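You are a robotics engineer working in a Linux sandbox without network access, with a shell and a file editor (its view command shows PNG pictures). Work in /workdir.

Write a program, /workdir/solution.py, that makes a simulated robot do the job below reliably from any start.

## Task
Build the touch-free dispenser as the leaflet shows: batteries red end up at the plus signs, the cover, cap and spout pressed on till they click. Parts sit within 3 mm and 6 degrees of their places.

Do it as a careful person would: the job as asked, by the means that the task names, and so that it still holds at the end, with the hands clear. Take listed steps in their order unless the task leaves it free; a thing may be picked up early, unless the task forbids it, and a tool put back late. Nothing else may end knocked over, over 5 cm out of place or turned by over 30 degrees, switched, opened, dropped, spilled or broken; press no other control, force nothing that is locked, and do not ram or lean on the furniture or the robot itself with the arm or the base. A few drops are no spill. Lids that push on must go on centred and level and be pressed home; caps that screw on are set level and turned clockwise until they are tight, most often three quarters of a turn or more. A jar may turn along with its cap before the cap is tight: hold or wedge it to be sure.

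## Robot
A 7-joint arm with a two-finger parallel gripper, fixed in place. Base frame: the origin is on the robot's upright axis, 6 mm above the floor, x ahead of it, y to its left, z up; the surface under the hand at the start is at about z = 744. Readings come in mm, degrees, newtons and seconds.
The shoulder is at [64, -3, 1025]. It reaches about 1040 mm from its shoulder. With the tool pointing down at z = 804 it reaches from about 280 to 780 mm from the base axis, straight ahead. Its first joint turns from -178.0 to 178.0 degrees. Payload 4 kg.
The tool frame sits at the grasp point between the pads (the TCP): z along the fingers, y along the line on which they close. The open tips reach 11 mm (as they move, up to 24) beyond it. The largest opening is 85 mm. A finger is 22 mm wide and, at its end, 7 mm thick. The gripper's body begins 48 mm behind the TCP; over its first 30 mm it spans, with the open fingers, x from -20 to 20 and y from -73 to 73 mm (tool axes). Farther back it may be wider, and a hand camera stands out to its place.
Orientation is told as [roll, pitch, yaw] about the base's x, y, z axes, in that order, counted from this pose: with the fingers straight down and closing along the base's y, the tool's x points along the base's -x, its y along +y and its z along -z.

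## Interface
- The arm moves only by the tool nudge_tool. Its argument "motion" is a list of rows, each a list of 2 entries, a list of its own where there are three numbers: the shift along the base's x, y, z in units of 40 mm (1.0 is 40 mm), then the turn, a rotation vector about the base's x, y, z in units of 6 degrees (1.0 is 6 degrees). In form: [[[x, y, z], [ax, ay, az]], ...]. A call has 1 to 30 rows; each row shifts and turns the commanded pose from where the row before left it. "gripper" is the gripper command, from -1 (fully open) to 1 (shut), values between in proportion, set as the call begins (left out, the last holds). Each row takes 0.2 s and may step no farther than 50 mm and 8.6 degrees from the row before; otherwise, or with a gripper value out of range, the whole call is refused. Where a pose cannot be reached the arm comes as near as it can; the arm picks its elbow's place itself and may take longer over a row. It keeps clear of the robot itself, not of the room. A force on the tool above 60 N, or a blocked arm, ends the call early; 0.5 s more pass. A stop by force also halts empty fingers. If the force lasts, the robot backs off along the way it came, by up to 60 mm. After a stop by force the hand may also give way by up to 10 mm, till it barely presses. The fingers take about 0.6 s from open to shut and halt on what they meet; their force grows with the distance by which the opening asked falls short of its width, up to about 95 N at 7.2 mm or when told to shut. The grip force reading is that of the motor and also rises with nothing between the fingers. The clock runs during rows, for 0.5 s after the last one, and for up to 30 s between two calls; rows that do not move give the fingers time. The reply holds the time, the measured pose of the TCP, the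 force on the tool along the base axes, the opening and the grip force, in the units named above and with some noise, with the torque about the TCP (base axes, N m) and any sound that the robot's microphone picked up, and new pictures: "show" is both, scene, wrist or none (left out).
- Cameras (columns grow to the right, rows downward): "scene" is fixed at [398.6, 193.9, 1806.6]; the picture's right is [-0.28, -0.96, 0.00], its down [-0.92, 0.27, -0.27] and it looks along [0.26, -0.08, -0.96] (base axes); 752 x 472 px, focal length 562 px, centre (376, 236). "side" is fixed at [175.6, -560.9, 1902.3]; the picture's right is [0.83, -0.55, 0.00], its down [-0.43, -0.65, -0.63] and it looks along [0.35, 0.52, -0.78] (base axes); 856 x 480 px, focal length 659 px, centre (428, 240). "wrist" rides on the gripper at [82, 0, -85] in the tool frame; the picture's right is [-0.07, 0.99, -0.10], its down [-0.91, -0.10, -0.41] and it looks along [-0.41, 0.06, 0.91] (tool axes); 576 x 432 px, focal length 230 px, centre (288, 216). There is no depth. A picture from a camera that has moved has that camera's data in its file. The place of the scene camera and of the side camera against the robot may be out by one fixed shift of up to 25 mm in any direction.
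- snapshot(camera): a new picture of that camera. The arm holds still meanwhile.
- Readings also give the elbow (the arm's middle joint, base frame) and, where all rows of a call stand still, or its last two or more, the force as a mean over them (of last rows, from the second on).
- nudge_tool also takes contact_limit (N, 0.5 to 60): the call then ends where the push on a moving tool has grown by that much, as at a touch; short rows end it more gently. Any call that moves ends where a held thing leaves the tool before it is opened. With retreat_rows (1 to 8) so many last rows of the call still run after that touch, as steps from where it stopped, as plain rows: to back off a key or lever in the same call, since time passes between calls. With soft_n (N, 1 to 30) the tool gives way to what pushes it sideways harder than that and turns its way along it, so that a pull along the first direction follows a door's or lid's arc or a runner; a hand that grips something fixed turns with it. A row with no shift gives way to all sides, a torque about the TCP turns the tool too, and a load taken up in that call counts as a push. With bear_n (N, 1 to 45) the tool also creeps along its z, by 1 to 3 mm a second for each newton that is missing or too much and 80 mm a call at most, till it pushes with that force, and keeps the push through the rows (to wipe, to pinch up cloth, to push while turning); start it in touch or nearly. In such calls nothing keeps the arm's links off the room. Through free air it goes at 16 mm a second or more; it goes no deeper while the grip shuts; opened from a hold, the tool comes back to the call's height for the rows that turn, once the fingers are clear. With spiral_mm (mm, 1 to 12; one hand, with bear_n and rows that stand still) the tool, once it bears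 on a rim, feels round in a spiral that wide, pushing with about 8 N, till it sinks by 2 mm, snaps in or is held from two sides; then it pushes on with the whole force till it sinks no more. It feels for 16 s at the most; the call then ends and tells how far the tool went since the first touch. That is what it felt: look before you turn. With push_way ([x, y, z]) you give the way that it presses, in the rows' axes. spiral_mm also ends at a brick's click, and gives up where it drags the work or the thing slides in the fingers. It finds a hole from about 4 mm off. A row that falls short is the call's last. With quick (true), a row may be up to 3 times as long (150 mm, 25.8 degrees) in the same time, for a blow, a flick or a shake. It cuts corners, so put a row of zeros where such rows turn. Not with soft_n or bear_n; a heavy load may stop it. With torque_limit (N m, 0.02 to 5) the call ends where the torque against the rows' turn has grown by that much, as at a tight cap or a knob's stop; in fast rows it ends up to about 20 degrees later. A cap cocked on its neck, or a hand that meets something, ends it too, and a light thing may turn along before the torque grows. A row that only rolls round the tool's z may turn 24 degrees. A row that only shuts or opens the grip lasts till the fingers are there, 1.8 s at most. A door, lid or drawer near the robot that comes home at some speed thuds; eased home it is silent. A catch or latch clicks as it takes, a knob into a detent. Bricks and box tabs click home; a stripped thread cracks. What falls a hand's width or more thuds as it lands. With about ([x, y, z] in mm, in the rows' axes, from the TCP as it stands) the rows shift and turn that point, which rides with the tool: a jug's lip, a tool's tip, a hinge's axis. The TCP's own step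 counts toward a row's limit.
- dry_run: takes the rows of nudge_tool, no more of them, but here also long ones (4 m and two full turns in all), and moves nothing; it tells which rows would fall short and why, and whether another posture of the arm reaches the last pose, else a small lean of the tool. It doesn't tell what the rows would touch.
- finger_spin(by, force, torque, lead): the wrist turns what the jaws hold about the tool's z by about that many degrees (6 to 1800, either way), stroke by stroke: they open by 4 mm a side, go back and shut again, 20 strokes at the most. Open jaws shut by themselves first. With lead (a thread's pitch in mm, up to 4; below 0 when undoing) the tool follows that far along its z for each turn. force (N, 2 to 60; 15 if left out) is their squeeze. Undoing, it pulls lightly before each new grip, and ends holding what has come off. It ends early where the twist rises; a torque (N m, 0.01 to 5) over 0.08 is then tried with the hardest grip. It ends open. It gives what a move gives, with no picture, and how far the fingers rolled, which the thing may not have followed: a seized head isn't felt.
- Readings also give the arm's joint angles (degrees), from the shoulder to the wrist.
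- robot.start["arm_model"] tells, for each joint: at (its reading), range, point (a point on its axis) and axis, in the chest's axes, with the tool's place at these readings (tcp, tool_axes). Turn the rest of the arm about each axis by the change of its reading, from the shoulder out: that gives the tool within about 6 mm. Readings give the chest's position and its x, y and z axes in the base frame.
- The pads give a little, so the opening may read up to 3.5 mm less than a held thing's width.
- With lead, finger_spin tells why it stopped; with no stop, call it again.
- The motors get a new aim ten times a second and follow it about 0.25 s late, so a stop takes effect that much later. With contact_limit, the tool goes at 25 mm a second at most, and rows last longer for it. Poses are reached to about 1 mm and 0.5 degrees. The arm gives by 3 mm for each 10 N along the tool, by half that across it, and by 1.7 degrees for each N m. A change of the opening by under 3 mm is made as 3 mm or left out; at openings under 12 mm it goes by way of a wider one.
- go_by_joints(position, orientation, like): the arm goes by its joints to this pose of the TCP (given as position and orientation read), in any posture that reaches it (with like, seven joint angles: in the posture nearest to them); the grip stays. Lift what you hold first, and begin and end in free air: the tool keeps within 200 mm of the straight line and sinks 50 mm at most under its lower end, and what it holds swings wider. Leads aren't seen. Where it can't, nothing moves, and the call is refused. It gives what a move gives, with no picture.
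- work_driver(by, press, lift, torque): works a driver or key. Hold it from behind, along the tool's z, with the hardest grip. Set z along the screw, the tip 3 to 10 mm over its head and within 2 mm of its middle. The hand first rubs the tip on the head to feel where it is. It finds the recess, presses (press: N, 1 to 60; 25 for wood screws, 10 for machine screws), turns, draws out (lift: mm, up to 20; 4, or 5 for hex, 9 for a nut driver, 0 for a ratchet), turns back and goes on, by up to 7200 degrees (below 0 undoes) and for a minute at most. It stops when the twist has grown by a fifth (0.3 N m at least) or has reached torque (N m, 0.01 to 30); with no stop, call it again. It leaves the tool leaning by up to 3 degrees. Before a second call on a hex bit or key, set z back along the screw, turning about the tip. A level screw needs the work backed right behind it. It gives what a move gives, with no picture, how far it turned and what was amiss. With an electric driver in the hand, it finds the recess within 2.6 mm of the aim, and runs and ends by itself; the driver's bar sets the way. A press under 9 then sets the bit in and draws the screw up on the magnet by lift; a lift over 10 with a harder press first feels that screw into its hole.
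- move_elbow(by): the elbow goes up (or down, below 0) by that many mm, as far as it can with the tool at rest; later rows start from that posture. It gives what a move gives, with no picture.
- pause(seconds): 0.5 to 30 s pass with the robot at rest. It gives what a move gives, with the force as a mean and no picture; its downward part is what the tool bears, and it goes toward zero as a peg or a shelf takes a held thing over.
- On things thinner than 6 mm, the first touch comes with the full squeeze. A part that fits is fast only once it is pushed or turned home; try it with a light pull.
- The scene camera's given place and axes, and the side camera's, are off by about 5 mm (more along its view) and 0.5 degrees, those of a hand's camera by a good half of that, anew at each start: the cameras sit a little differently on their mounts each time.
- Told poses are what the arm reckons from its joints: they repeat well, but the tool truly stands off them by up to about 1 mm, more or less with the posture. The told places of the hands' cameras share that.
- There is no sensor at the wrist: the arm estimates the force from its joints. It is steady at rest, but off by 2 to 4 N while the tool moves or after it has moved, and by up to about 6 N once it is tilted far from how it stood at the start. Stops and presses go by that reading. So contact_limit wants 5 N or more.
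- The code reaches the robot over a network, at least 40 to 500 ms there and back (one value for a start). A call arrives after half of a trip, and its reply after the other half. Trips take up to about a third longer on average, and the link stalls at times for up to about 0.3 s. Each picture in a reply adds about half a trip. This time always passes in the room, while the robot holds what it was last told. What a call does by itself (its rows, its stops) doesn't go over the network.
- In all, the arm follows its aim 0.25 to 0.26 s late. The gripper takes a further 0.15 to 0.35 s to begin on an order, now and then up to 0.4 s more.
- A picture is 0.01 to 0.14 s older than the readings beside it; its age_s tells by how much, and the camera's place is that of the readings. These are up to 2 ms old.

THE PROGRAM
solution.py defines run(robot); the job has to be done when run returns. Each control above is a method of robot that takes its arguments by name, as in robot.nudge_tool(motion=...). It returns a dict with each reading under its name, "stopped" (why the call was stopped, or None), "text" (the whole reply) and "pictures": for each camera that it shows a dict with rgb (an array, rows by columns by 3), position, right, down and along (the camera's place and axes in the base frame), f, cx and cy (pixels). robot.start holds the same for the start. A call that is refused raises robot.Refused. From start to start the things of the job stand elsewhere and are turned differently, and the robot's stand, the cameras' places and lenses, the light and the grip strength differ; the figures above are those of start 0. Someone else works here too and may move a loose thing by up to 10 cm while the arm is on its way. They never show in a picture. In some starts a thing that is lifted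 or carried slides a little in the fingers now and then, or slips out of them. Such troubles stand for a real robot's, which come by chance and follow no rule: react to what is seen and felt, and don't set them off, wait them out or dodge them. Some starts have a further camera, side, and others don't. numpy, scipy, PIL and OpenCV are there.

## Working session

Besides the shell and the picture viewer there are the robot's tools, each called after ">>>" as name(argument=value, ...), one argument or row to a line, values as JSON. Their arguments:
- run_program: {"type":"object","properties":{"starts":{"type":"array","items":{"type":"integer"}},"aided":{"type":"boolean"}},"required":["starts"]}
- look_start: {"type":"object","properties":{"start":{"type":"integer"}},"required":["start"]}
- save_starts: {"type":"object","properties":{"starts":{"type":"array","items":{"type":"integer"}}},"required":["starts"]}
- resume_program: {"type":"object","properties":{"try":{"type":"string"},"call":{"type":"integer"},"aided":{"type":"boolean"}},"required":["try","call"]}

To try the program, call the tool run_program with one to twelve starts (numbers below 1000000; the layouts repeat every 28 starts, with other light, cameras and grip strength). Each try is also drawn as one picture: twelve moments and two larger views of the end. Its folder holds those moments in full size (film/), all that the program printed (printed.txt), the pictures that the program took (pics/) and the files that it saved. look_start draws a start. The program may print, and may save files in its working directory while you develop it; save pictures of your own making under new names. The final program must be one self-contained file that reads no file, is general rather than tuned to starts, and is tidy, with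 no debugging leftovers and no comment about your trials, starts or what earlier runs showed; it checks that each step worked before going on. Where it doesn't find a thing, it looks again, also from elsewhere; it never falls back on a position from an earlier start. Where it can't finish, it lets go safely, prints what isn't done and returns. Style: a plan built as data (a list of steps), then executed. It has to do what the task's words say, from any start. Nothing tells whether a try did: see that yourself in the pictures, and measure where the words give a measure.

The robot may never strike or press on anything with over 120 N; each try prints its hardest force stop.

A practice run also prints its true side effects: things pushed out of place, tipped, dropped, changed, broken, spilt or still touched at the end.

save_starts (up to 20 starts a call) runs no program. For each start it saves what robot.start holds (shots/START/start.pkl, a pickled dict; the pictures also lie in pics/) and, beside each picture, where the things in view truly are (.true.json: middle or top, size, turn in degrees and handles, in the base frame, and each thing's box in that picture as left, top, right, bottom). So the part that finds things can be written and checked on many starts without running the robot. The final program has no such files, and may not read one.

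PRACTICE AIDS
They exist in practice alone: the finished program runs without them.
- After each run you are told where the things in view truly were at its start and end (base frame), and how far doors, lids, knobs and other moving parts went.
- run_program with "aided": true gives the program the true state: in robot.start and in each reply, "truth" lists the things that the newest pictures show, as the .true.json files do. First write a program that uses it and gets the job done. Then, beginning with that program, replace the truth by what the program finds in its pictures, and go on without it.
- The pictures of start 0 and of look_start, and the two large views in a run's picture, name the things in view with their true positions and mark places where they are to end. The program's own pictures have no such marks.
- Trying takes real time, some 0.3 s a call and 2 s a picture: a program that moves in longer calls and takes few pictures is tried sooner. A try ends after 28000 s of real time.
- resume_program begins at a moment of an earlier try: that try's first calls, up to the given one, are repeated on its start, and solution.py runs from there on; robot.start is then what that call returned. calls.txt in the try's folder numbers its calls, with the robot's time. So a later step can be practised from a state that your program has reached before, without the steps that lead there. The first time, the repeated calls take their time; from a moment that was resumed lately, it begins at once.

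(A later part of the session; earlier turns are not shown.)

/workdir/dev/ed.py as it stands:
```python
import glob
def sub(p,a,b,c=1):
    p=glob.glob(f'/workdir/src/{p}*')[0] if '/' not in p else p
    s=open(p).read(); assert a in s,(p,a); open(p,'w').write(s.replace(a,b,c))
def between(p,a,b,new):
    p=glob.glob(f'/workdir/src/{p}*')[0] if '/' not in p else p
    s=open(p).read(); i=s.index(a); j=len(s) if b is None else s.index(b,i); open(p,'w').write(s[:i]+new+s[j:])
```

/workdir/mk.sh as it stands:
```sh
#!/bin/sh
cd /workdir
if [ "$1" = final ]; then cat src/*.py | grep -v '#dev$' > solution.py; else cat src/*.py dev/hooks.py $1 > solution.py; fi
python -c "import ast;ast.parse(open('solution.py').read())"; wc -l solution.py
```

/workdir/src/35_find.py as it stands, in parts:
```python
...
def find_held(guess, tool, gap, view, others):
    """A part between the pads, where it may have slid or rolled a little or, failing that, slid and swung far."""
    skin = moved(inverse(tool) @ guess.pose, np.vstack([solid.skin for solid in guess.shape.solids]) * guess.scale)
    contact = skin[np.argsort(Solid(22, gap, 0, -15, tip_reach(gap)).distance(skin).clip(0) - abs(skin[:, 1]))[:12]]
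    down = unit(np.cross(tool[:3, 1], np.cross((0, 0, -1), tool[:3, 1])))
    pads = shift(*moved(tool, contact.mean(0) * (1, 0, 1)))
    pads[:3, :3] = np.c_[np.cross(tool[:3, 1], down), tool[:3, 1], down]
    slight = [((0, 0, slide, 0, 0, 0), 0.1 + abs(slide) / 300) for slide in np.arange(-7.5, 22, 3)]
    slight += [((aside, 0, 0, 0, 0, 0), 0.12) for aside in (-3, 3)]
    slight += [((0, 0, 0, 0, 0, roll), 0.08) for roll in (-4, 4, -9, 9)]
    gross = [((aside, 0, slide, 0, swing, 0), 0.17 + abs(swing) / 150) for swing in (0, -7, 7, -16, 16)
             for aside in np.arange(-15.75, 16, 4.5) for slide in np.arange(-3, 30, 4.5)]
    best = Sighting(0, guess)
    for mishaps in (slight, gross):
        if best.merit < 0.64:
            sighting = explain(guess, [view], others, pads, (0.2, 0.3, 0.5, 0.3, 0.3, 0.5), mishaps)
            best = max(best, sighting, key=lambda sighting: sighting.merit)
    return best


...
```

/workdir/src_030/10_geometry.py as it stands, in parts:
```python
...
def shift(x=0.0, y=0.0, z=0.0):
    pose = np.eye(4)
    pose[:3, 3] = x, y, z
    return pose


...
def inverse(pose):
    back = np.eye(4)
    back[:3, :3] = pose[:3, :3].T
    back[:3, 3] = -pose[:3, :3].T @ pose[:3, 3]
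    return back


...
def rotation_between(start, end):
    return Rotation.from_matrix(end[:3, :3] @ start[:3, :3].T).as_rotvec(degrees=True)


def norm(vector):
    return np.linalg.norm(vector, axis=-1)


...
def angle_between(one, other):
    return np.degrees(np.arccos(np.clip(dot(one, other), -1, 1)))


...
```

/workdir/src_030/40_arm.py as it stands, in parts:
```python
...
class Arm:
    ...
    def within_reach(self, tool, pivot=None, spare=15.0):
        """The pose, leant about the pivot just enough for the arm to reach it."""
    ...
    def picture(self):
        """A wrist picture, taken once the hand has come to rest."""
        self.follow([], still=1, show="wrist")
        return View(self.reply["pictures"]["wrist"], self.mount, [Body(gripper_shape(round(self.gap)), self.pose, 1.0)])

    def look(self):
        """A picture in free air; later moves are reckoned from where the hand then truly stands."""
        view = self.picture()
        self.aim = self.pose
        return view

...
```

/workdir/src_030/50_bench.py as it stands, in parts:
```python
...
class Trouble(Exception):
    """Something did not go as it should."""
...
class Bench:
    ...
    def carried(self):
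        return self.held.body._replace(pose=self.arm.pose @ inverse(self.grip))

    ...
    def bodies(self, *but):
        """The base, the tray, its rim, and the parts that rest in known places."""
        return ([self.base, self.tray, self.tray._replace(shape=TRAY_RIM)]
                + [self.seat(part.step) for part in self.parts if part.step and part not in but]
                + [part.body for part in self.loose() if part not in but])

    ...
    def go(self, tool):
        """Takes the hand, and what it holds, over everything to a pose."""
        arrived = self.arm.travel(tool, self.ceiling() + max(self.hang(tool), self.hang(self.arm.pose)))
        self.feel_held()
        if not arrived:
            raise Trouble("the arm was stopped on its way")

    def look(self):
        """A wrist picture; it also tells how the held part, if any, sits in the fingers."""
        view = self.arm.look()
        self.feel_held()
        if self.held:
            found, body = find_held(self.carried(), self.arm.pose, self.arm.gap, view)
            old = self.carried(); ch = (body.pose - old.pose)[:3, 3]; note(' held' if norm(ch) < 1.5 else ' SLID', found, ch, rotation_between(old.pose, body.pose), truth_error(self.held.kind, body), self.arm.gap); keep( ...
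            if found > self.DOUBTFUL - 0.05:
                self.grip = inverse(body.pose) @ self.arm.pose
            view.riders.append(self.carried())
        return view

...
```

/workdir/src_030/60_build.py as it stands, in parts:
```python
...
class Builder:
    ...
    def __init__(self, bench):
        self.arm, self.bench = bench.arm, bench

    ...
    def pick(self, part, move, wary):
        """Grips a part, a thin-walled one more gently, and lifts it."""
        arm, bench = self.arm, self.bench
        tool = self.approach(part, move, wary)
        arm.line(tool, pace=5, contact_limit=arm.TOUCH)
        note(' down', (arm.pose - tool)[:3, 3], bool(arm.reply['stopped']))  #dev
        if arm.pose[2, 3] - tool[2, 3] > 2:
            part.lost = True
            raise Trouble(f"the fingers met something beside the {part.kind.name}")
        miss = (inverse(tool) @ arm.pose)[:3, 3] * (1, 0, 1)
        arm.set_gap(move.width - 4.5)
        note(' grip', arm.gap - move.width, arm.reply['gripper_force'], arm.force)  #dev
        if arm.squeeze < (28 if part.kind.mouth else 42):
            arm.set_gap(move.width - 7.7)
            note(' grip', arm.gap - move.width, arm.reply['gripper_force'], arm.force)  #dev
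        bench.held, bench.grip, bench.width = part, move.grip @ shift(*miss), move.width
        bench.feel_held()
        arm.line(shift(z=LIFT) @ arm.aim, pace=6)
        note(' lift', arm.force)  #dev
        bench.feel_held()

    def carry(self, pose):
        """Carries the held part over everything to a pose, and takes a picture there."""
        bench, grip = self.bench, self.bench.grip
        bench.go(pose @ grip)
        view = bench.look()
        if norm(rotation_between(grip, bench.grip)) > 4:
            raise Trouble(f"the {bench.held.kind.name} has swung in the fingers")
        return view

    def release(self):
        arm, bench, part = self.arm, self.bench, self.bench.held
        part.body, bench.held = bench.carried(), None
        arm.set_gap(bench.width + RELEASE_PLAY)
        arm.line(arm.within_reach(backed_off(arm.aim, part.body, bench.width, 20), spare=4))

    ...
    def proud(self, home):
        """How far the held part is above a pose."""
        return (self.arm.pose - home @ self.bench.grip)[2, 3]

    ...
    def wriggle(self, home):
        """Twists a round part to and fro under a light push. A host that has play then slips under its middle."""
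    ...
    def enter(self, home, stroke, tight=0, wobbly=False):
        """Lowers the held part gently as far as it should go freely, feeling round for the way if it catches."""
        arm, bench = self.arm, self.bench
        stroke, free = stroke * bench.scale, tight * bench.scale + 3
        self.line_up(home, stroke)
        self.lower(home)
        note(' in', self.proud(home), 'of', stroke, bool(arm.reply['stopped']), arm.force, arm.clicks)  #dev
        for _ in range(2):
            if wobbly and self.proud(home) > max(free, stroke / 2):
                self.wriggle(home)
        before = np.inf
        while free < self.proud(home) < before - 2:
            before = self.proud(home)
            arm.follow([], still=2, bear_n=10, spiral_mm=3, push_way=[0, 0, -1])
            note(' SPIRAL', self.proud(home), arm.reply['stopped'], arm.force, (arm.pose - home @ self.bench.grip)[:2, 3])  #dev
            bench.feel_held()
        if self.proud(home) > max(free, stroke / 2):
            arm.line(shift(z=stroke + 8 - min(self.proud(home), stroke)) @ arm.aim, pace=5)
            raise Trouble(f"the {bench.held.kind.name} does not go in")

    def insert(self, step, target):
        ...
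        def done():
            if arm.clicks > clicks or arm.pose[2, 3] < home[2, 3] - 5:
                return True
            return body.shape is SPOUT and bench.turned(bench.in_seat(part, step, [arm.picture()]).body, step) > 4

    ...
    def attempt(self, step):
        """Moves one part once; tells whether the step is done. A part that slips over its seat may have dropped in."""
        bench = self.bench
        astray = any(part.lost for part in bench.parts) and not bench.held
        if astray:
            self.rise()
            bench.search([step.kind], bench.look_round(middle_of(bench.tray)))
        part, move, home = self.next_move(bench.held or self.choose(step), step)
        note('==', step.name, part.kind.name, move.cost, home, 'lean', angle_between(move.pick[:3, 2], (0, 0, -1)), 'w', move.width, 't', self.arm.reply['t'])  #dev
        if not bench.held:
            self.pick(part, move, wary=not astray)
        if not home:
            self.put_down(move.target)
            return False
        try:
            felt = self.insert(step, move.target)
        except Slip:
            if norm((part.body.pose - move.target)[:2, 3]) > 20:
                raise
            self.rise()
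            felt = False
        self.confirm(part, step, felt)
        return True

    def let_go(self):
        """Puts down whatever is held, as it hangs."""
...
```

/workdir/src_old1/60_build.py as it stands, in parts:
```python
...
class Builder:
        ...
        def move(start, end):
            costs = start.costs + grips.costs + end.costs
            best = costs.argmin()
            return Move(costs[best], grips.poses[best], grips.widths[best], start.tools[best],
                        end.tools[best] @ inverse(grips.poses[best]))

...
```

```bash
cd /workdir && export OMP_NUM_THREADS=1 PYTHONPATH=$PYTHONPATH:dev; cat > /tmp/e1.py <<'E'
from ed import *
sub('35','if best.merit < 0.64:','if best.merit < 0.5:')
sub('50','self.arm.pose, self.arm.gap, view)','self.arm.pose, self.arm.gap, view, self.bodies())')
between('60','    def carry(self, pose):','    def release(self):','''    def carry(self, pose):
        """Carries the held part over everything and down to a pose, looking at it twice; gives the last picture."""
        arm, bench, grip = self.arm, self.bench, self.bench.grip
        for height in (25, 0):
            bench.go(arm.within_reach(shift(z=height) @ pose @ bench.grip, spare=4))
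            view = bench.look()
            before, after = arm.pose @ inverse(grip), bench.carried().pose
            if angle_between(before[:3, 2], after[:3, 2]) > 4 or norm((after - before)[:2, 3]) > 5:
                raise Trouble(f"the {bench.held.kind.name} has shifted in the fingers")
        return view

''')
sub('60','''        for _ in range(2):
            if wobbly and self.proud(home) > max(free, stroke / 2):
                self.wriggle(home)
        before = np.inf
''','''        for _ in range(2):
            if wobbly and max(free, stroke / 2) < self.proud(home) < stroke + 8:
                self.wriggle(home)
        before = stroke + 10
''')
sub('60','''            raise Trouble(f"the {bench.held.kind.name} does not go in")
''','''            self.misses += 1
            raise Trouble(f"the {bench.held.kind.name} does not go in")
''')
sub('60','self.arm, self.bench = bench.arm, bench','self.arm, self.bench, self.misses = bench.arm, bench, 0')
sub('60','''        bench.held, bench.grip, bench.width = part, move.grip @ shift(*miss), move.width
''','''        bench.held, bench.grip, bench.width, self.misses = part, move.grip @ shift(*error), move.width, 0
''')
sub('60','miss = (inverse(tool) @ arm.pose)','error = (inverse(tool) @ arm.pose)')
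sub('60','''        """Moves one part once; tells whether the step is done. A part that slips over its seat may have dropped in."""
        bench = self.bench
''','''        """Moves one part once; tells whether the step is done.

        A part that keeps missing its seat is put down and gripped anew. One that slips over it may have dropped in.
        """
        bench = self.bench
        if self.misses >= 2:
            self.let_go()
''')
E
python /tmp/e1.py; ./mk.sh; grep -h "does not go in" runs/02[0-5]_*/notes.txt runs/01*/notes.txt | sed 's/^[0-9]*://' | sort | uniq -c; grep -h ": in " runs/031_*/notes.txt | awk '$3>3' 
```

```text
1867 solution.py
     15 TROUBLE the battery does not go in
      4 TROUBLE the cap does not go in
      9 TROUBLE the strainer does not go in
114: in 3.94 of 11.49 True [-0.30 -0.50 -0.90] 0
147: in 35.14 of 37.60 True [0.20 0.70 -1.40] 1
268: in 15.25 of 16.71 True [-0.20 0.30 0.50] 1
176: in 31.43 of 37.21 True [1.50 -0.50 -0.70] 1
164: in 31.72 of 35.39 True [0.00 0.50 -1.20] 1
285: in 12.03 of 29.49 True [1.60 1.60 -0.60] 1
119: in 3.48 of 10.47 True [-0.40 1.40 1.50] 0
148: in 30.48 of 34.26 True [-0.30 0.80 -2.90] 1
36: in 39.56 of 38.71 True [1.10 -1.80 0.00] 0
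141: in 31.97 of 34.84 True [0.60 -0.40 1.50] 1
271: in 12.84 of 15.49 True [2.40 -1.70 2.90] 1
296: in 11.18 of 12.58 True [1.40 -0.80 0.00] 2
145: in 3.65 of 10.60 True [0.10 0.00 0.30] 0
319: in 10.23 of 12.53 True [0.50 0.30 -2.50] 2
204: in 46.71 of 24.83 True [1.70 3.90 2.50] 1
136: in 33.87 of 37.19 True [-0.70 -1.80 1.70] 1
141: in 27.28 of 37.84 True [1.30 -0.50 1.10] 1
152: in 33.97 of 37.62 True [1.10 -0.90 -1.20] 1
307: in 10.86 of 13.58 True [-0.60 -0.70 -1.30] 2
149: in 28.14 of 33.44 True [1.50 -1.00 -1.70] 1
```

```bash
cd /workdir && export OMP_NUM_THREADS=1 PYTHONPATH=$PYTHONPATH:dev; cat > /tmp/e1.py <<'E'
from ed import *
between('60','    def carry(self, pose):','    def release(self):','''    def carry(self, pose):
        """Carries the held part over everything and down to a pose, looking at it twice; gives the last picture."""
        arm, bench, grip = self.arm, self.bench, self.bench.grip
        for go, height in ((bench.go, 25), (arm.line, 0)):
            go(arm.within_reach(shift(z=height) @ pose @ bench.grip, spare=4))
            view = bench.look()
            before, after = arm.pose @ inverse(grip), bench.carried().pose
            if norm(rotation_between(before, after)) > 5 or norm((after - before)[:2, 3]) > 5:
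                raise Trouble(f"the {bench.held.kind.name} has shifted in the fingers")
        return view

''')
E
python /tmp/e1.py; ./mk.sh; diff <(cat src_030/*.py) <(cat src/*.py) | grep -c '^[<>]'
```

```text
1867 solution.py
54
```

>>> run_program(
  starts=[118,124,125,126,127,128,129,130,131,132,133,134],
)

```text
start 118: the program ran to its end; ended at 648 s after 309 calls; force stops 0; side effects: none; picture: runs/032_start118/film.png
truly, at the start (base frame, mm): dispenser base middle [657.0, 24.0, 772.0], turned 23.0 degrees; battery middle [558.0, 390.0, 773.0], turned -58.0 degrees; battery middle [562.0, 355.0, 773.0], turned -145.0 degrees; battery middle [566.0, 320.0, 773.0], turned 2.0 degrees; battery middle [571.0, 285.0, 773.0], turned 98.0 degrees; drip grille middle [712.0, 299.0, 755.0], turned -160.0 degrees; pump cartridge middle [612.0, 272.0, 784.0], turned 61.0 degrees; soap tank middle [700.0, 384.0, 798.0], turned -45.0 degrees; tank strainer middle [554.0, 230.0, 767.0], turned 7.0 degrees; battery cover middle [611.0, 376.0, 754.0], turned 87.0 degrees; tank cap middle [631.0, 221.0, 760.0], turned 10.0 degrees; dispenser spout middle [732.0, 244.0, 782.0], turned -83.0 degrees; dispenser parts tray middle [655.0, 318.0, 756.0], turned -83.0 degrees; white spray button middle [663.0, 509.0, 852.0], slid to -0.0 (shut 0.0, open 5.0); spray hood middle [663.0, 509.0, 848.0], turned 19.0 degrees; spray top middle [663.0, 509.0, 795.0], turned 19.0 degrees
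truly, at the end (base frame, mm): dispenser base middle [657.0, 24.0, 772.0], turned 23.0 degrees; battery middle [648.0, 118.0, 787.0], turned -40.0 degrees; battery middle [614.0, 105.0, 787.0], turned -121.0 degrees; battery middle [596.0, 97.0, 787.0], turned -19.0 degrees; battery middle [631.0, 111.0, 787.0], turned -180.0 degrees; drip grille middle [686.0, -43.0, 757.0], turned -157.0 degrees; pump cartridge middle [663.0, 12.0, 803.0], turned 23.0 degrees; soap tank middle [642.0, 61.0, 829.0], turned -157.0 degrees; tank strainer middle [642.0, 62.0, 870.0], turned -29.0 degrees; battery cover middle [622.0, 107.0, 810.0], turned -157.0 degrees; tank cap middle [642.0, 61.0, 880.0], turned -155.0 degrees; dispenser spout middle [673.0, -13.0, 864.0], turned 22.0 degrees; dispenser parts tray middle [655.0, 318.0, 756.0], turned -83.0 degrees
truly, parts that move: white spray button slides from 0 (shut) to 5 (open) mm: -0 at the start, -0 to -0 on the way, -0 at the end; blue spray button slides from 0 (shut) to 5 (open) mm: -0 at the start, -0 to -0 on the way, -0 at the end; soap pump slides from 0 (shut) to 11 (open) mm: -0 at the start, -0 to -0 on the way, -0 at the end
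The dispenser is built.

start 124: the program ran to its end; ended at 643 s after 323 calls; force stops 0; side effects: none; picture: runs/032_start124/film.png
truly, at the start (base frame, mm): dispenser base middle [639.0, 129.0, 789.0], turned -95.0 degrees; battery middle [508.0, 419.0, 789.0], turned 23.0 degrees; battery middle [513.0, 384.0, 789.0], turned 68.0 degrees; battery middle [519.0, 348.0, 789.0], turned 103.0 degrees; battery middle [524.0, 312.0, 789.0], turned 81.0 degrees; drip grille middle [674.0, 345.0, 771.0], turned 156.0 degrees; pump cartridge middle [585.0, 326.0, 801.0], turned 71.0 degrees; soap tank middle [674.0, 440.0, 815.0], turned -164.0 degrees; tank strainer middle [537.0, 244.0, 783.0], turned -175.0 degrees; battery cover middle [588.0, 409.0, 770.0], turned 158.0 degrees; tank cap middle [596.0, 271.0, 776.0], turned 118.0 degrees; dispenser spout middle [690.0, 275.0, 798.0], turned -81.0 degrees; jar lid middle [594.0, -114.0, 787.0], turned 31.0 degrees; travel jar middle [594.0, -114.0, 774.0], turned 31.0 degrees; bottle cap middle [611.0, -228.0, 839.0], turned -95.0 degrees; medium travel bottle middle [611.0, -228.0, 801.0], turned -95.0 degrees
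truly, at the end (base frame, mm): dispenser base middle [639.0, 129.0, 789.0], turned -95.0 degrees; battery middle [733.0, 131.0, 804.0], turned 108.0 degrees; battery middle [730.0, 93.0, 804.0], turned 153.0 degrees; battery middle [734.0, 150.0, 804.0], turned -22.0 degrees; battery middle [731.0, 113.0, 804.0], turned -134.0 degrees; drip grille middle [566.0, 135.0, 773.0], turned 85.0 degrees; pump cartridge middle [625.0, 129.0, 820.0], turned -95.0 degrees; soap tank middle [682.0, 126.0, 847.0], turned -95.0 degrees; tank strainer middle [682.0, 126.0, 888.0], turned -30.0 degrees; battery cover middle [732.0, 121.0, 827.0], turned -95.0 degrees; tank cap middle [682.0, 126.0, 899.0], turned -111.0 degrees; dispenser spout middle [597.0, 132.0, 882.0], turned -95.0 degrees; dispenser parts tray middle [610.0, 348.0, 772.0], turned -82.0 degrees
truly, parts that move: white spray button slides from 0 (shut) to 5 (open) mm: -0 at the start, -0 to -0 on the way, -0 at the end; blue spray button slides from 0 (shut) to 5 (open) mm: -0 at the start, -0 to -0 on the way, -0 at the end
The dispenser is built.

start 125: the program ran to its end; ended at 680 s after 331 calls; force stops 0; side effects: none; picture: runs/032_start125/film.png
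truly, at the start (base frame, mm): dispenser base middle [593.0, 25.0, 785.0], turned -103.0 degrees; battery middle [551.0, 355.0, 786.0], turned 20.0 degrees; battery middle [578.0, 304.0, 786.0], turned 55.0 degrees; battery middle [552.0, 295.0, 786.0], turned -176.0 degrees; battery middle [519.0, 278.0, 786.0], turned -87.0 degrees; drip grille middle [672.0, 222.0, 770.0], turned -48.0 degrees; pump cartridge middle [598.0, 228.0, 797.0], turned 65.0 degrees; soap tank middle [719.0, 285.0, 809.0], turned 128.0 degrees; tank strainer middle [505.0, 208.0, 780.0], turned -144.0 degrees; battery cover middle [624.0, 317.0, 768.0], turned -79.0 degrees; tank cap middle [573.0, 187.0, 774.0], turned -55.0 degrees; dispenser spout middle [657.0, 161.0, 794.0], turned -110.0 degrees; bottle cap middle [549.0, -313.0, 839.0], turned -70.0 degrees; jar lid middle [562.0, -168.0, 786.0], turned 50.0 degrees; medium travel bottle middle [549.0, -313.0, 800.0], turned -70.0 degrees; bottle cap middle [652.0, -326.0, 839.0], turned -112.0 degrees
truly, at the end (base frame, mm): dispenser base middle [593.0, 25.0, 785.0], turned -103.0 degrees; battery middle [677.0, 14.0, 799.0], turned 101.0 degrees; battery middle [669.0, -20.0, 799.0], turned 130.0 degrees; battery middle [682.0, 31.0, 799.0], turned -84.0 degrees; battery middle [674.0, -3.0, 799.0], turned 50.0 degrees; drip grille middle [527.0, 39.0, 771.0], turned -103.0 degrees; pump cartridge middle [581.0, 27.0, 814.0], turned -103.0 degrees; soap tank middle [631.0, 17.0, 838.0], turned 77.0 degrees; tank strainer middle [631.0, 17.0, 876.0], turned -7.0 degrees; battery cover middle [675.0, 6.0, 821.0], turned -103.0 degrees; tank cap middle [631.0, 17.0, 886.0], turned -7.0 degrees; dispenser spout middle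 [556.0, 33.0, 871.0], turned -102.0 degrees; dispenser parts tray middle [625.0, 255.0, 770.0], turned -110.0 degrees
truly, parts that move: white spray button slides from 0 (shut) to 5 (open) mm: -0 at the start, -0 to -0 on the way, -0 at the end; blue spray button slides from 0 (shut) to 5 (open) mm: -0 at the start, -0 to -0 on the way, -0 at the end
The dispenser is built.

start 126: the program ran to its end; ended at 598 s after 308 calls; force stops 0; side effects: none; picture: runs/032_start126/film.png
truly, at the start (base frame, mm): dispenser base middle [678.0, 115.0, 784.0], turned -96.0 degrees; battery middle [546.0, 450.0, 784.0], turned -28.0 degrees; battery middle [572.0, 413.0, 784.0], turned -147.0 degrees; battery middle [571.0, 378.0, 785.0], turned -105.0 degrees; battery middle [571.0, 343.0, 785.0], turned -10.0 degrees; drip grille middle [715.0, 338.0, 767.0], turned 6.0 degrees; pump cartridge middle [616.0, 330.0, 796.0], turned 89.0 degrees; soap tank middle [740.0, 425.0, 810.0], turned -121.0 degrees; tank strainer middle [550.0, 296.0, 779.0], turned -54.0 degrees; battery cover middle [637.0, 395.0, 766.0], turned -156.0 degrees; tank cap middle [644.0, 282.0, 772.0], turned -96.0 degrees; dispenser spout middle [726.0, 280.0, 793.0], turned -91.0 degrees; jar lid middle [652.0, -78.0, 783.0], turned 58.0 degrees; travel jar middle [652.0, -78.0, 770.0], turned 58.0 degrees; dispenser parts tray middle [660.0, 364.0, 768.0], turned -91.0 degrees; bottle cap middle [669.0, -185.0, 835.0], turned -81.0 degrees
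truly, at the end (base frame, mm): dispenser base middle [678.0, 115.0, 784.0], turned -96.0 degrees; battery middle [770.0, 115.0, 799.0], turned 71.0 degrees; battery middle [766.0, 78.0, 799.0], turned -88.0 degrees; battery middle [767.0, 96.0, 799.0], turned -66.0 degrees; battery middle [772.0, 134.0, 799.0], turned -49.0 degrees; drip grille middle [606.0, 122.0, 769.0], turned 84.0 degrees; pump cartridge middle [666.0, 116.0, 815.0], turned -96.0 degrees; soap tank middle [719.0, 112.0, 841.0], turned -96.0 degrees; tank strainer middle [720.0, 111.0, 882.0], turned 1.0 degrees; battery cover middle [769.0, 106.0, 822.0], turned -96.0 degrees; tank cap middle [719.0, 112.0, 892.0], turned -42.0 degrees; dispenser spout middle [638.0, 119.0, 876.0], turned -96.0 degrees; dispenser parts tray middle [660.0, 364.0, 768.0], turned -91.0 degrees
truly, parts that move: white spray button slides from 0 (shut) to 5 (open) mm: -0 at the start, -0 to -0 on the way, -0 at the end; blue spray button slides from 0 (shut) to 5 (open) mm: -0 at the start, -0 to -0 on the way, -0 at the end
The dispenser is built.

start 127: the program ran to its end; ended at 599 s after 315 calls; force stops 0; side effects: none; picture: runs/032_start127/film.png
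truly, at the start (base frame, mm): dispenser base middle [621.0, 76.0, 788.0], turned -99.0 degrees; battery middle [545.0, 388.0, 789.0], turned 77.0 degrees; battery middle [545.0, 353.0, 789.0], turned -87.0 degrees; battery middle [545.0, 317.0, 789.0], turned -59.0 degrees; battery middle [544.0, 282.0, 789.0], turned -77.0 degrees; drip grille middle [696.0, 288.0, 771.0], turned 16.0 degrees; pump cartridge middle [584.0, 279.0, 800.0], turned -4.0 degrees; soap tank middle [713.0, 365.0, 814.0], turned -9.0 degrees; tank strainer middle [531.0, 212.0, 783.0], turned 32.0 degrees; battery cover middle [600.0, 360.0, 770.0], turned -116.0 degrees; tank cap middle [602.0, 228.0, 776.0], turned -146.0 degrees; dispenser spout middle [700.0, 219.0, 798.0], turned -91.0 degrees; jar lid middle [587.0, -115.0, 787.0], turned 21.0 degrees; travel jar middle [587.0, -115.0, 774.0], turned 21.0 degrees; bottle cap middle [593.0, -257.0, 839.0], turned -48.0 degrees; medium travel bottle middle [593.0, -257.0, 801.0], turned -48.0 degrees
truly, at the end (base frame, mm): dispenser base middle [621.0, 76.0, 788.0], turned -99.0 degrees; battery middle [713.0, 72.0, 803.0], turned 159.0 degrees; battery middle [707.0, 35.0, 803.0], turned 4.0 degrees; battery middle [710.0, 53.0, 803.0], turned 81.0 degrees; battery middle [716.0, 89.0, 803.0], turned 18.0 degrees; drip grille middle [549.0, 88.0, 773.0], turned 81.0 degrees; pump cartridge middle [609.0, 78.0, 819.0], turned -99.0 degrees; soap tank middle [662.0, 70.0, 845.0], turned 81.0 degrees; tank strainer middle [663.0, 70.0, 886.0], turned 172.0 degrees; battery cover middle [711.0, 62.0, 826.0], turned -99.0 degrees; tank cap middle [662.0, 70.0, 896.0], turned -5.0 degrees; dispenser spout middle [581.0, 83.0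, 880.0], turned -99.0 degrees; dispenser parts tray middle [633.0, 304.0, 772.0], turned -91.0 degrees
truly, parts that move: white spray button slides from 0 (shut) to 5 (open) mm: -0 at the start, -0 to -0 on the way, -0 at the end; blue spray button slides from 0 (shut) to 5 (open) mm: -0 at the start, -0 to -0 on the way, -0 at the end
The dispenser is built.

start 128: the program ran to its end; ended at 544 s after 271 calls; force stops 0; side effects: none; picture: runs/032_start128/film.png
truly, at the start (base frame, mm): dispenser base middle [613.0, 144.0, 774.0], turned 69.0 degrees; battery middle [545.0, 459.0, 774.0], turned 152.0 degrees; battery middle [550.0, 425.0, 774.0], turned -24.0 degrees; battery middle [556.0, 391.0, 774.0], turned 76.0 degrees; battery middle [561.0, 357.0, 774.0], turned 47.0 degrees; drip grille middle [711.0, 397.0, 757.0], turned -160.0 degrees; pump cartridge middle [626.0, 371.0, 785.0], turned -173.0 degrees; soap tank middle [694.0, 475.0, 798.0], turned -118.0 degrees; tank strainer middle [552.0, 300.0, 768.0], turned -130.0 degrees; battery cover middle [616.0, 426.0, 756.0], turned -147.0 degrees; tank cap middle [624.0, 315.0, 762.0], turned 72.0 degrees; dispenser spout middle [718.0, 322.0, 783.0], turned -81.0 degrees; jar lid middle [607.0, -22.0, 774.0], turned 25.0 degrees; travel jar middle [607.0, -22.0, 760.0], turned 25.0 degrees; bottle cap middle [622.0, -153.0, 826.0], turned -137.0 degrees; sponge middle [690.0, -11.0, 761.0]
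truly, at the end (base frame, mm): dispenser base middle [613.0, 144.0, 774.0], turned 69.0 degrees; battery middle [527.0, 166.0, 788.0], turned -142.0 degrees; battery middle [540.0, 200.0, 788.0], turned 45.0 degrees; battery middle [521.0, 149.0, 788.0], turned 54.0 degrees; battery middle [534.0, 183.0, 788.0], turned 177.0 degrees; drip grille middle [678.0, 119.0, 759.0], turned 69.0 degrees; pump cartridge middle [625.0, 140.0, 803.0], turned 70.0 degrees; soap tank middle [576.0, 158.0, 828.0], turned -111.0 degrees; tank strainer middle [576.0, 159.0, 868.0], turned -151.0 degrees; battery cover middle [530.0, 175.0, 810.0], turned -110.0 degrees; tank cap middle [576.0, 158.0, 878.0], turned 36.0 degrees; dispenser spout middle [650.0, 131.0, 862.0], turned 69.0 degrees; dispenser parts tray middle [642.0, 392.0, 758.0], turned -81.0 degrees
truly, parts that move: white spray button slides from 0 (shut) to 5 (open) mm: -0 at the start, -0 to -0 on the way, -0 at the end; blue spray button slides from 0 (shut) to 5 (open) mm: -0 at the start, -0 to -0 on the way, -0 at the end
The dispenser is built.

start 129: the program ran to its end; ended at 838 s after 343 calls; force stops 0; side effects: none; picture: runs/032_start129/film.png
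truly, at the start (base frame, mm): dispenser base middle [622.0, -30.0, 786.0], turned -107.0 degrees; battery middle [649.0, 310.0, 787.0], turned -12.0 degrees; battery middle [634.0, 279.0, 787.0], turned 68.0 degrees; battery middle [620.0, 248.0, 787.0], turned 13.0 degrees; battery middle [605.0, 218.0, 787.0], turned 145.0 degrees; drip grille middle [734.0, 164.0, 770.0], turned 115.0 degrees; pump cartridge middle [657.0, 183.0, 798.0], turned 176.0 degrees; soap tank middle [788.0, 223.0, 811.0], turned 130.0 degrees; tank strainer middle [566.0, 156.0, 781.0], turned -90.0 degrees; battery cover middle [687.0, 241.0, 769.0], turned -16.0 degrees; tank cap middle [631.0, 136.0, 775.0], turned 102.0 degrees; dispenser spout middle [715.0, 101.0, 795.0], turned -116.0 degrees
truly, at the end (base frame, mm): dispenser base middle [624.0, -29.0, 786.0], turned -108.0 degrees; battery middle [700.0, -82.0, 800.0], turned 61.0 degrees; battery middle [711.0, -47.0, 800.0], turned 142.0 degrees; battery middle [716.0, -29.0, 800.0], turned 71.0 degrees; battery middle [705.0, -64.0, 800.0], turned -83.0 degrees; drip grille middle [558.0, -7.0, 772.0], turned 72.0 degrees; pump cartridge middle [613.0, -25.0, 816.0], turned -108.0 degrees; soap tank middle [662.0, -41.0, 841.0], turned 72.0 degrees; tank strainer middle [662.0, -40.0, 880.0], turned 43.0 degrees; battery cover middle [708.0, -56.0, 823.0], turned 72.0 degrees; tank cap middle [662.0, -41.0, 890.0], turned -110.0 degrees; dispenser spout middle [588.0, -17.0, 874.0], turned -108.0 degrees; jar lid middle [603.0, -226.0, 786.0], turned -40.0 degrees; dispenser parts tray middle [691.0, 201.0, 770.0], turned -116.0 degrees; travel jar middle [603.0, -226.0, 773.0], turned -40.0 degrees
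truly, parts that move: white spray button slides from 0 (shut) to 5 (open) mm: -0 at the start, -0 to -0 on the way, -0 at the end; blue spray button slides from 0 (shut) to 5 (open) mm: -0 at the start, -0 to -0 on the way, -0 at the end
The dispenser is built.

start 130: the program ran to its end; ended at 669 s after 324 calls; force stops 0; side effects: none; picture: runs/032_start130/film.png
truly, at the start (base frame, mm): dispenser base middle [613.0, 75.0, 776.0], turned -87.0 degrees; battery middle [554.0, 350.0, 776.0], turned -141.0 degrees; battery middle [583.0, 318.0, 776.0], turned 7.0 degrees; battery middle [568.0, 273.0, 776.0], turned -8.0 degrees; battery middle [597.0, 253.0, 776.0], turned -27.0 degrees; drip grille middle [736.0, 279.0, 759.0], turned -177.0 degrees; pump cartridge middle [635.0, 253.0, 787.0], turned -79.0 degrees; soap tank middle [710.0, 367.0, 800.0], turned -121.0 degrees; tank strainer middle [606.0, 197.0, 770.0], turned 114.0 degrees; battery cover middle [625.0, 324.0, 758.0], turned -57.0 degrees; tank cap middle [666.0, 205.0, 764.0], turned -134.0 degrees; dispenser spout middle [752.0, 228.0, 784.0], turned -78.0 degrees; jar lid middle [605.0, -151.0, 776.0], turned -14.0 degrees; travel jar middle [605.0, -151.0, 763.0], turned -14.0 degrees; bottle cap middle [610.0, -276.0, 828.0], turned -48.0 degrees; medium travel bottle middle [610.0, -276.0, 790.0], turned -48.0 degrees
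truly, at the end (base frame, mm): dispenser base middle [613.0, 76.0, 776.0], turned -88.0 degrees; battery middle [699.0, 88.0, 789.0], turned 149.0 degrees; battery middle [699.0, 53.0, 789.0], turned -81.0 degrees; battery middle [698.0, 105.0, 789.0], turned 144.0 degrees; battery middle [699.0, 70.0, 789.0], turned 95.0 degrees; drip grille middle [545.0, 72.0, 761.0], turned -88.0 degrees; pump cartridge middle [601.0, 75.0, 804.0], turned -88.0 degrees; soap tank middle [652.0, 77.0, 829.0], turned -88.0 degrees; tank strainer middle [653.0, 76.0, 867.0], turned -94.0 degrees; battery cover middle [699.0, 79.0, 811.0], turned 92.0 degrees; tank cap middle [652.0, 77.0, 877.0], turned -117.0 degrees; dispenser spout middle [575.0, 74.0, 862.0], turned -88.0 degrees; dispenser parts tray middle [673.0, 292.0, 760.0], turned -78.0 degrees
truly, parts that move: white spray button slides from 0 (shut) to 5 (open) mm: -0 at the start, -0 to -0 on the way, -0 at the end; blue spray button slides from 0 (shut) to 5 (open) mm: -0 at the start, -0 to -0 on the way, -0 at the end
The dispenser is built.

start 131: the program ran to its end; ended at 841 s after 363 calls; force stops 0; side effects: none; picture: runs/032_start131/film.png
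truly, at the start (base frame, mm): dispenser base middle [469.0, -470.0, 776.0], turned 28.0 degrees; battery middle [676.0, -185.0, 776.0], turned -22.0 degrees; battery middle [650.0, -202.0, 776.0], turned 20.0 degrees; battery middle [624.0, -220.0, 776.0], turned -126.0 degrees; battery middle [598.0, -237.0, 776.0], turned -66.0 degrees; drip grille middle [674.0, -336.0, 761.0], turned -151.0 degrees; pump cartridge middle [621.0, -269.0, 787.0], turned -137.0 degrees; soap tank middle [740.0, -326.0, 799.0], turned -70.0 degrees; tank strainer middle [558.0, -261.0, 771.0], turned -107.0 degrees; battery cover middle [695.0, -239.0, 760.0], turned -122.0 degrees; tank cap middle [582.0, -307.0, 765.0], turned 108.0 degrees; dispenser spout middle [630.0, -383.0, 784.0], turned -146.0 degrees; dispenser parts tray middle [659.0, -292.0, 761.0], turned -146.0 degrees; white spray button middle [810.0, -192.0, 858.0], slid to -0.0 (shut 0.0, open 5.0); spray hood middle [810.0, -192.0, 855.0], turned -86.0 degrees; spray top middle [810.0, -192.0, 802.0], turned -86.0 degrees
truly, at the end (base frame, mm): dispenser base middle [469.0, -470.0, 776.0], turned 28.0 degrees; battery middle [452.0, -387.0, 789.0], turned 7.0 degrees; battery middle [424.0, -403.0, 789.0], turned 49.0 degrees; battery middle [409.0, -411.0, 789.0], turned -142.0 degrees; battery middle [438.0, -395.0, 789.0], turned 52.0 degrees; drip grille middle [500.0, -527.0, 763.0], turned 29.0 degrees; pump cartridge middle [475.0, -480.0, 804.0], turned 28.0 degrees; soap tank middle [452.0, -438.0, 827.0], turned 29.0 degrees; tank strainer middle [452.0, -438.0, 863.0], turned -134.0 degrees; battery cover middle [430.0, -399.0, 810.0], turned 28.0 degrees; tank cap middle [452.0, -438.0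, 872.0], turned -34.0 degrees; dispenser spout middle [487.0, -501.0, 858.0], turned 29.0 degrees; dispenser parts tray middle [659.0, -292.0, 761.0], turned -146.0 degrees
truly, parts that move: white spray button slides from 0 (shut) to 5 (open) mm: -0 at the start, -0 to -0 on the way, -0 at the end; blue spray button slides from 0 (shut) to 5 (open) mm: -0 at the start, -0 to -0 on the way, -0 at the end
The dispenser is built.

start 132: the program ran to its end; ended at 1000 s after 420 calls; force stops 0; side effects: none; picture: runs/032_start132/film.png
truly, at the start (base frame, mm): dispenser base middle [636.0, -91.0, 776.0], turned 10.0 degrees; battery middle [643.0, 264.0, 776.0], turned -13.0 degrees; battery middle [645.0, 231.0, 776.0], turned 139.0 degrees; battery middle [622.0, 199.0, 776.0], turned -124.0 degrees; battery middle [623.0, 154.0, 776.0], turned 105.0 degrees; drip grille middle [787.0, 185.0, 760.0], turned -109.0 degrees; pump cartridge middle [701.0, 153.0, 788.0], turned -83.0 degrees; soap tank middle [797.0, 257.0, 800.0], turned -98.0 degrees; tank strainer middle [666.0, 100.0, 771.0], turned -1.0 degrees; battery cover middle [714.0, 219.0, 759.0], turned 12.0 degrees; tank cap middle [719.0, 104.0, 765.0], turned -123.0 degrees; dispenser spout middle [798.0, 113.0, 785.0], turned -87.0 degrees; jar lid middle [581.0, -256.0, 777.0], turned -49.0 degrees; bottle cap middle [577.0, -397.0, 829.0], turned -52.0 degrees; travel jar middle [581.0, -256.0, 763.0], turned -49.0 degrees; medium travel bottle middle [577.0, -397.0, 790.0], turned -52.0 degrees
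truly, at the end (base frame, mm): dispenser base middle [637.0, -91.0, 776.0], turned 10.0 degrees; battery middle [648.0, -2.0, 790.0], turned -4.0 degrees; battery middle [613.0, -7.0, 790.0], turned 149.0 degrees; battery middle [596.0, -11.0, 790.0], turned -159.0 degrees; battery middle [630.0, -5.0, 790.0], turned 175.0 degrees; drip grille middle [648.0, -159.0, 762.0], turned 9.0 degrees; pump cartridge middle [638.0, -103.0, 805.0], turned 9.0 degrees; soap tank middle [630.0, -53.0, 830.0], turned -170.0 degrees; tank strainer middle [631.0, -52.0, 869.0], turned -2.0 degrees; battery cover middle [622.0, -6.0, 812.0], turned 10.0 degrees; tank cap middle [630.0, -53.0, 878.0], turned 172.0 degrees; dispenser spout middle [643.0, -129.0, 863.0], turned 10.0 degrees; dispenser parts tray middle [731.0, 189.0, 760.0], turned -87.0 degrees
truly, parts that move: white spray button slides from 0 (shut) to 5 (open) mm: -0 at the start, -0 to -0 on the way, -0 at the end; blue spray button slides from 0 (shut) to 5 (open) mm: -0 at the start, -0 to -0 on the way, -0 at the end; soap pump slides from 0 (shut) to 11 (open) mm: -0 at the start, -0 to -0 on the way, -0 at the end; pump swivel turns from 0 (shut) to 360 (open) degrees: 0 at the start, 0 to 0 on the way, 0 at the end
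grille: the grille is not in its place
The dispenser is built.

start 133: the program ran to its end; ended at 774 s after 330 calls; force stops 0; side effects: none; picture: runs/032_start133/film.png
truly, at the start (base frame, mm): dispenser base middle [698.0, 17.0, 790.0], turned -76.0 degrees; battery middle [632.0, 315.0, 790.0], turned 149.0 degrees; battery middle [608.0, 273.0, 790.0], turned -107.0 degrees; battery middle [635.0, 243.0, 790.0], turned -115.0 degrees; battery middle [636.0, 207.0, 790.0], turned -98.0 degrees; drip grille middle [770.0, 226.0, 772.0], turned 81.0 degrees; pump cartridge middle [690.0, 203.0, 802.0], turned -21.0 degrees; soap tank middle [805.0, 314.0, 816.0], turned -75.0 degrees; tank strainer middle [625.0, 149.0, 784.0], turned -2.0 degrees; battery cover middle [688.0, 290.0, 771.0], turned 50.0 degrees; tank cap middle [685.0, 138.0, 778.0], turned 149.0 degrees; dispenser spout middle [796.0, 153.0, 799.0], turned -88.0 degrees; white spray button middle [715.0, 431.0, 868.0], slid to -0.0 (shut 0.0, open 5.0); spray hood middle [715.0, 431.0, 865.0], turned -63.0 degrees; spray top middle [715.0, 431.0, 812.0], turned -63.0 degrees; slim spray bottle middle [715.0, 431.0, 804.0], turned -63.0 degrees
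truly, at the end (base frame, mm): dispenser base middle [698.0, 17.0, 790.0], turned -76.0 degrees; battery middle [786.0, 48.0, 805.0], turned 148.0 degrees; battery middle [795.0, 11.0, 805.0], turned -138.0 degrees; battery middle [781.0, 67.0, 805.0], turned -126.0 degrees; battery middle [790.0, 29.0, 805.0], turned 126.0 degrees; drip grille middle [627.0, -1.0, 775.0], turned 105.0 degrees; pump cartridge middle [685.0, 13.0, 821.0], turned -75.0 degrees; soap tank middle [739.0, 26.0, 847.0], turned -76.0 degrees; tank strainer middle [739.0, 27.0, 889.0], turned 57.0 degrees; battery cover middle [788.0, 39.0, 828.0], turned -76.0 degrees; tank cap middle [739.0, 26.0, 899.0], turned 13.0 degrees; dispenser spout middle [658.0, 6.0, 883.0], turned -75.0 degrees; dispenser parts tray middle [725.0, 234.0, 773.0], turned -88.0 degrees
truly, parts that move: white spray button slides from 0 (shut) to 5 (open) mm: -0 at the start, -0 to -0 on the way, -0 at the end; blue spray button slides from 0 (shut) to 5 (open) mm: -0 at the start, -0 to -0 on the way, -0 at the end; soap pump slides from 0 (shut) to 11 (open) mm: -0 at the start, -0 to -0 on the way, -0 at the end
battery 3: something near the battery is not where it was
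The dispenser is built.

start 134: the program ran to its end; ended at 757 s after 330 calls; force stops 0; side effects: none; picture: runs/032_start134/film.png
truly, at the start (base frame, mm): dispenser base middle [658.0, -33.0, 785.0], turned 19.0 degrees; battery middle [611.0, 321.0, 786.0], turned -47.0 degrees; battery middle [630.0, 274.0, 786.0], turned 3.0 degrees; battery middle [606.0, 262.0, 786.0], turned -52.0 degrees; battery middle [625.0, 210.0, 786.0], turned -108.0 degrees; drip grille middle [766.0, 204.0, 770.0], turned 161.0 degrees; pump cartridge middle [681.0, 217.0, 796.0], turned 169.0 degrees; soap tank middle [780.0, 277.0, 808.0], turned 108.0 degrees; tank strainer middle [609.0, 163.0, 780.0], turned -52.0 degrees; battery cover middle [676.0, 282.0, 769.0], turned -118.0 degrees; tank cap middle [676.0, 147.0, 775.0], turned 110.0 degrees; dispenser spout middle [761.0, 146.0, 794.0], turned -94.0 degrees; dispenser parts tray middle [706.0, 225.0, 770.0], turned -94.0 degrees; jar lid middle [606.0, -236.0, 787.0], turned 2.0 degrees; travel jar middle [606.0, -236.0, 774.0], turned 2.0 degrees
truly, at the end (base frame, mm): dispenser base middle [658.0, -33.0, 785.0], turned 20.0 degrees; battery middle [654.0, 53.0, 799.0], turned -22.0 degrees; battery middle [622.0, 41.0, 799.0], turned 23.0 degrees; battery middle [607.0, 35.0, 799.0], turned -151.0 degrees; battery middle [638.0, 47.0, 799.0], turned -23.0 degrees; drip grille middle [681.0, -95.0, 772.0], turned 20.0 degrees; pump cartridge middle [662.0, -44.0, 813.0], turned 20.0 degrees; soap tank middle [645.0, 2.0, 837.0], turned 20.0 degrees; tank strainer middle [645.0, 2.0, 873.0], turned -70.0 degrees; battery cover middle [630.0, 44.0, 819.0], turned -161.0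 degrees; tank cap middle [645.0, 2.0, 882.0], turned 85.0 degrees; dispenser spout middle [671.0, -67.0, 868.0], turned 20.0 degrees; dispenser parts tray middle [706.0, 225.0, 770.0], turned -94.0 degrees
truly, parts that move: white spray button slides from 0 (shut) to 5 (open) mm: -0 at the start, -0 to -0 on the way, -0 at the end; blue spray button slides from 0 (shut) to 5 (open) mm: -0 at the start, -0 to -0 on the way, -0 at the end
cover: the cover is not where it was
The dispenser is built.
```

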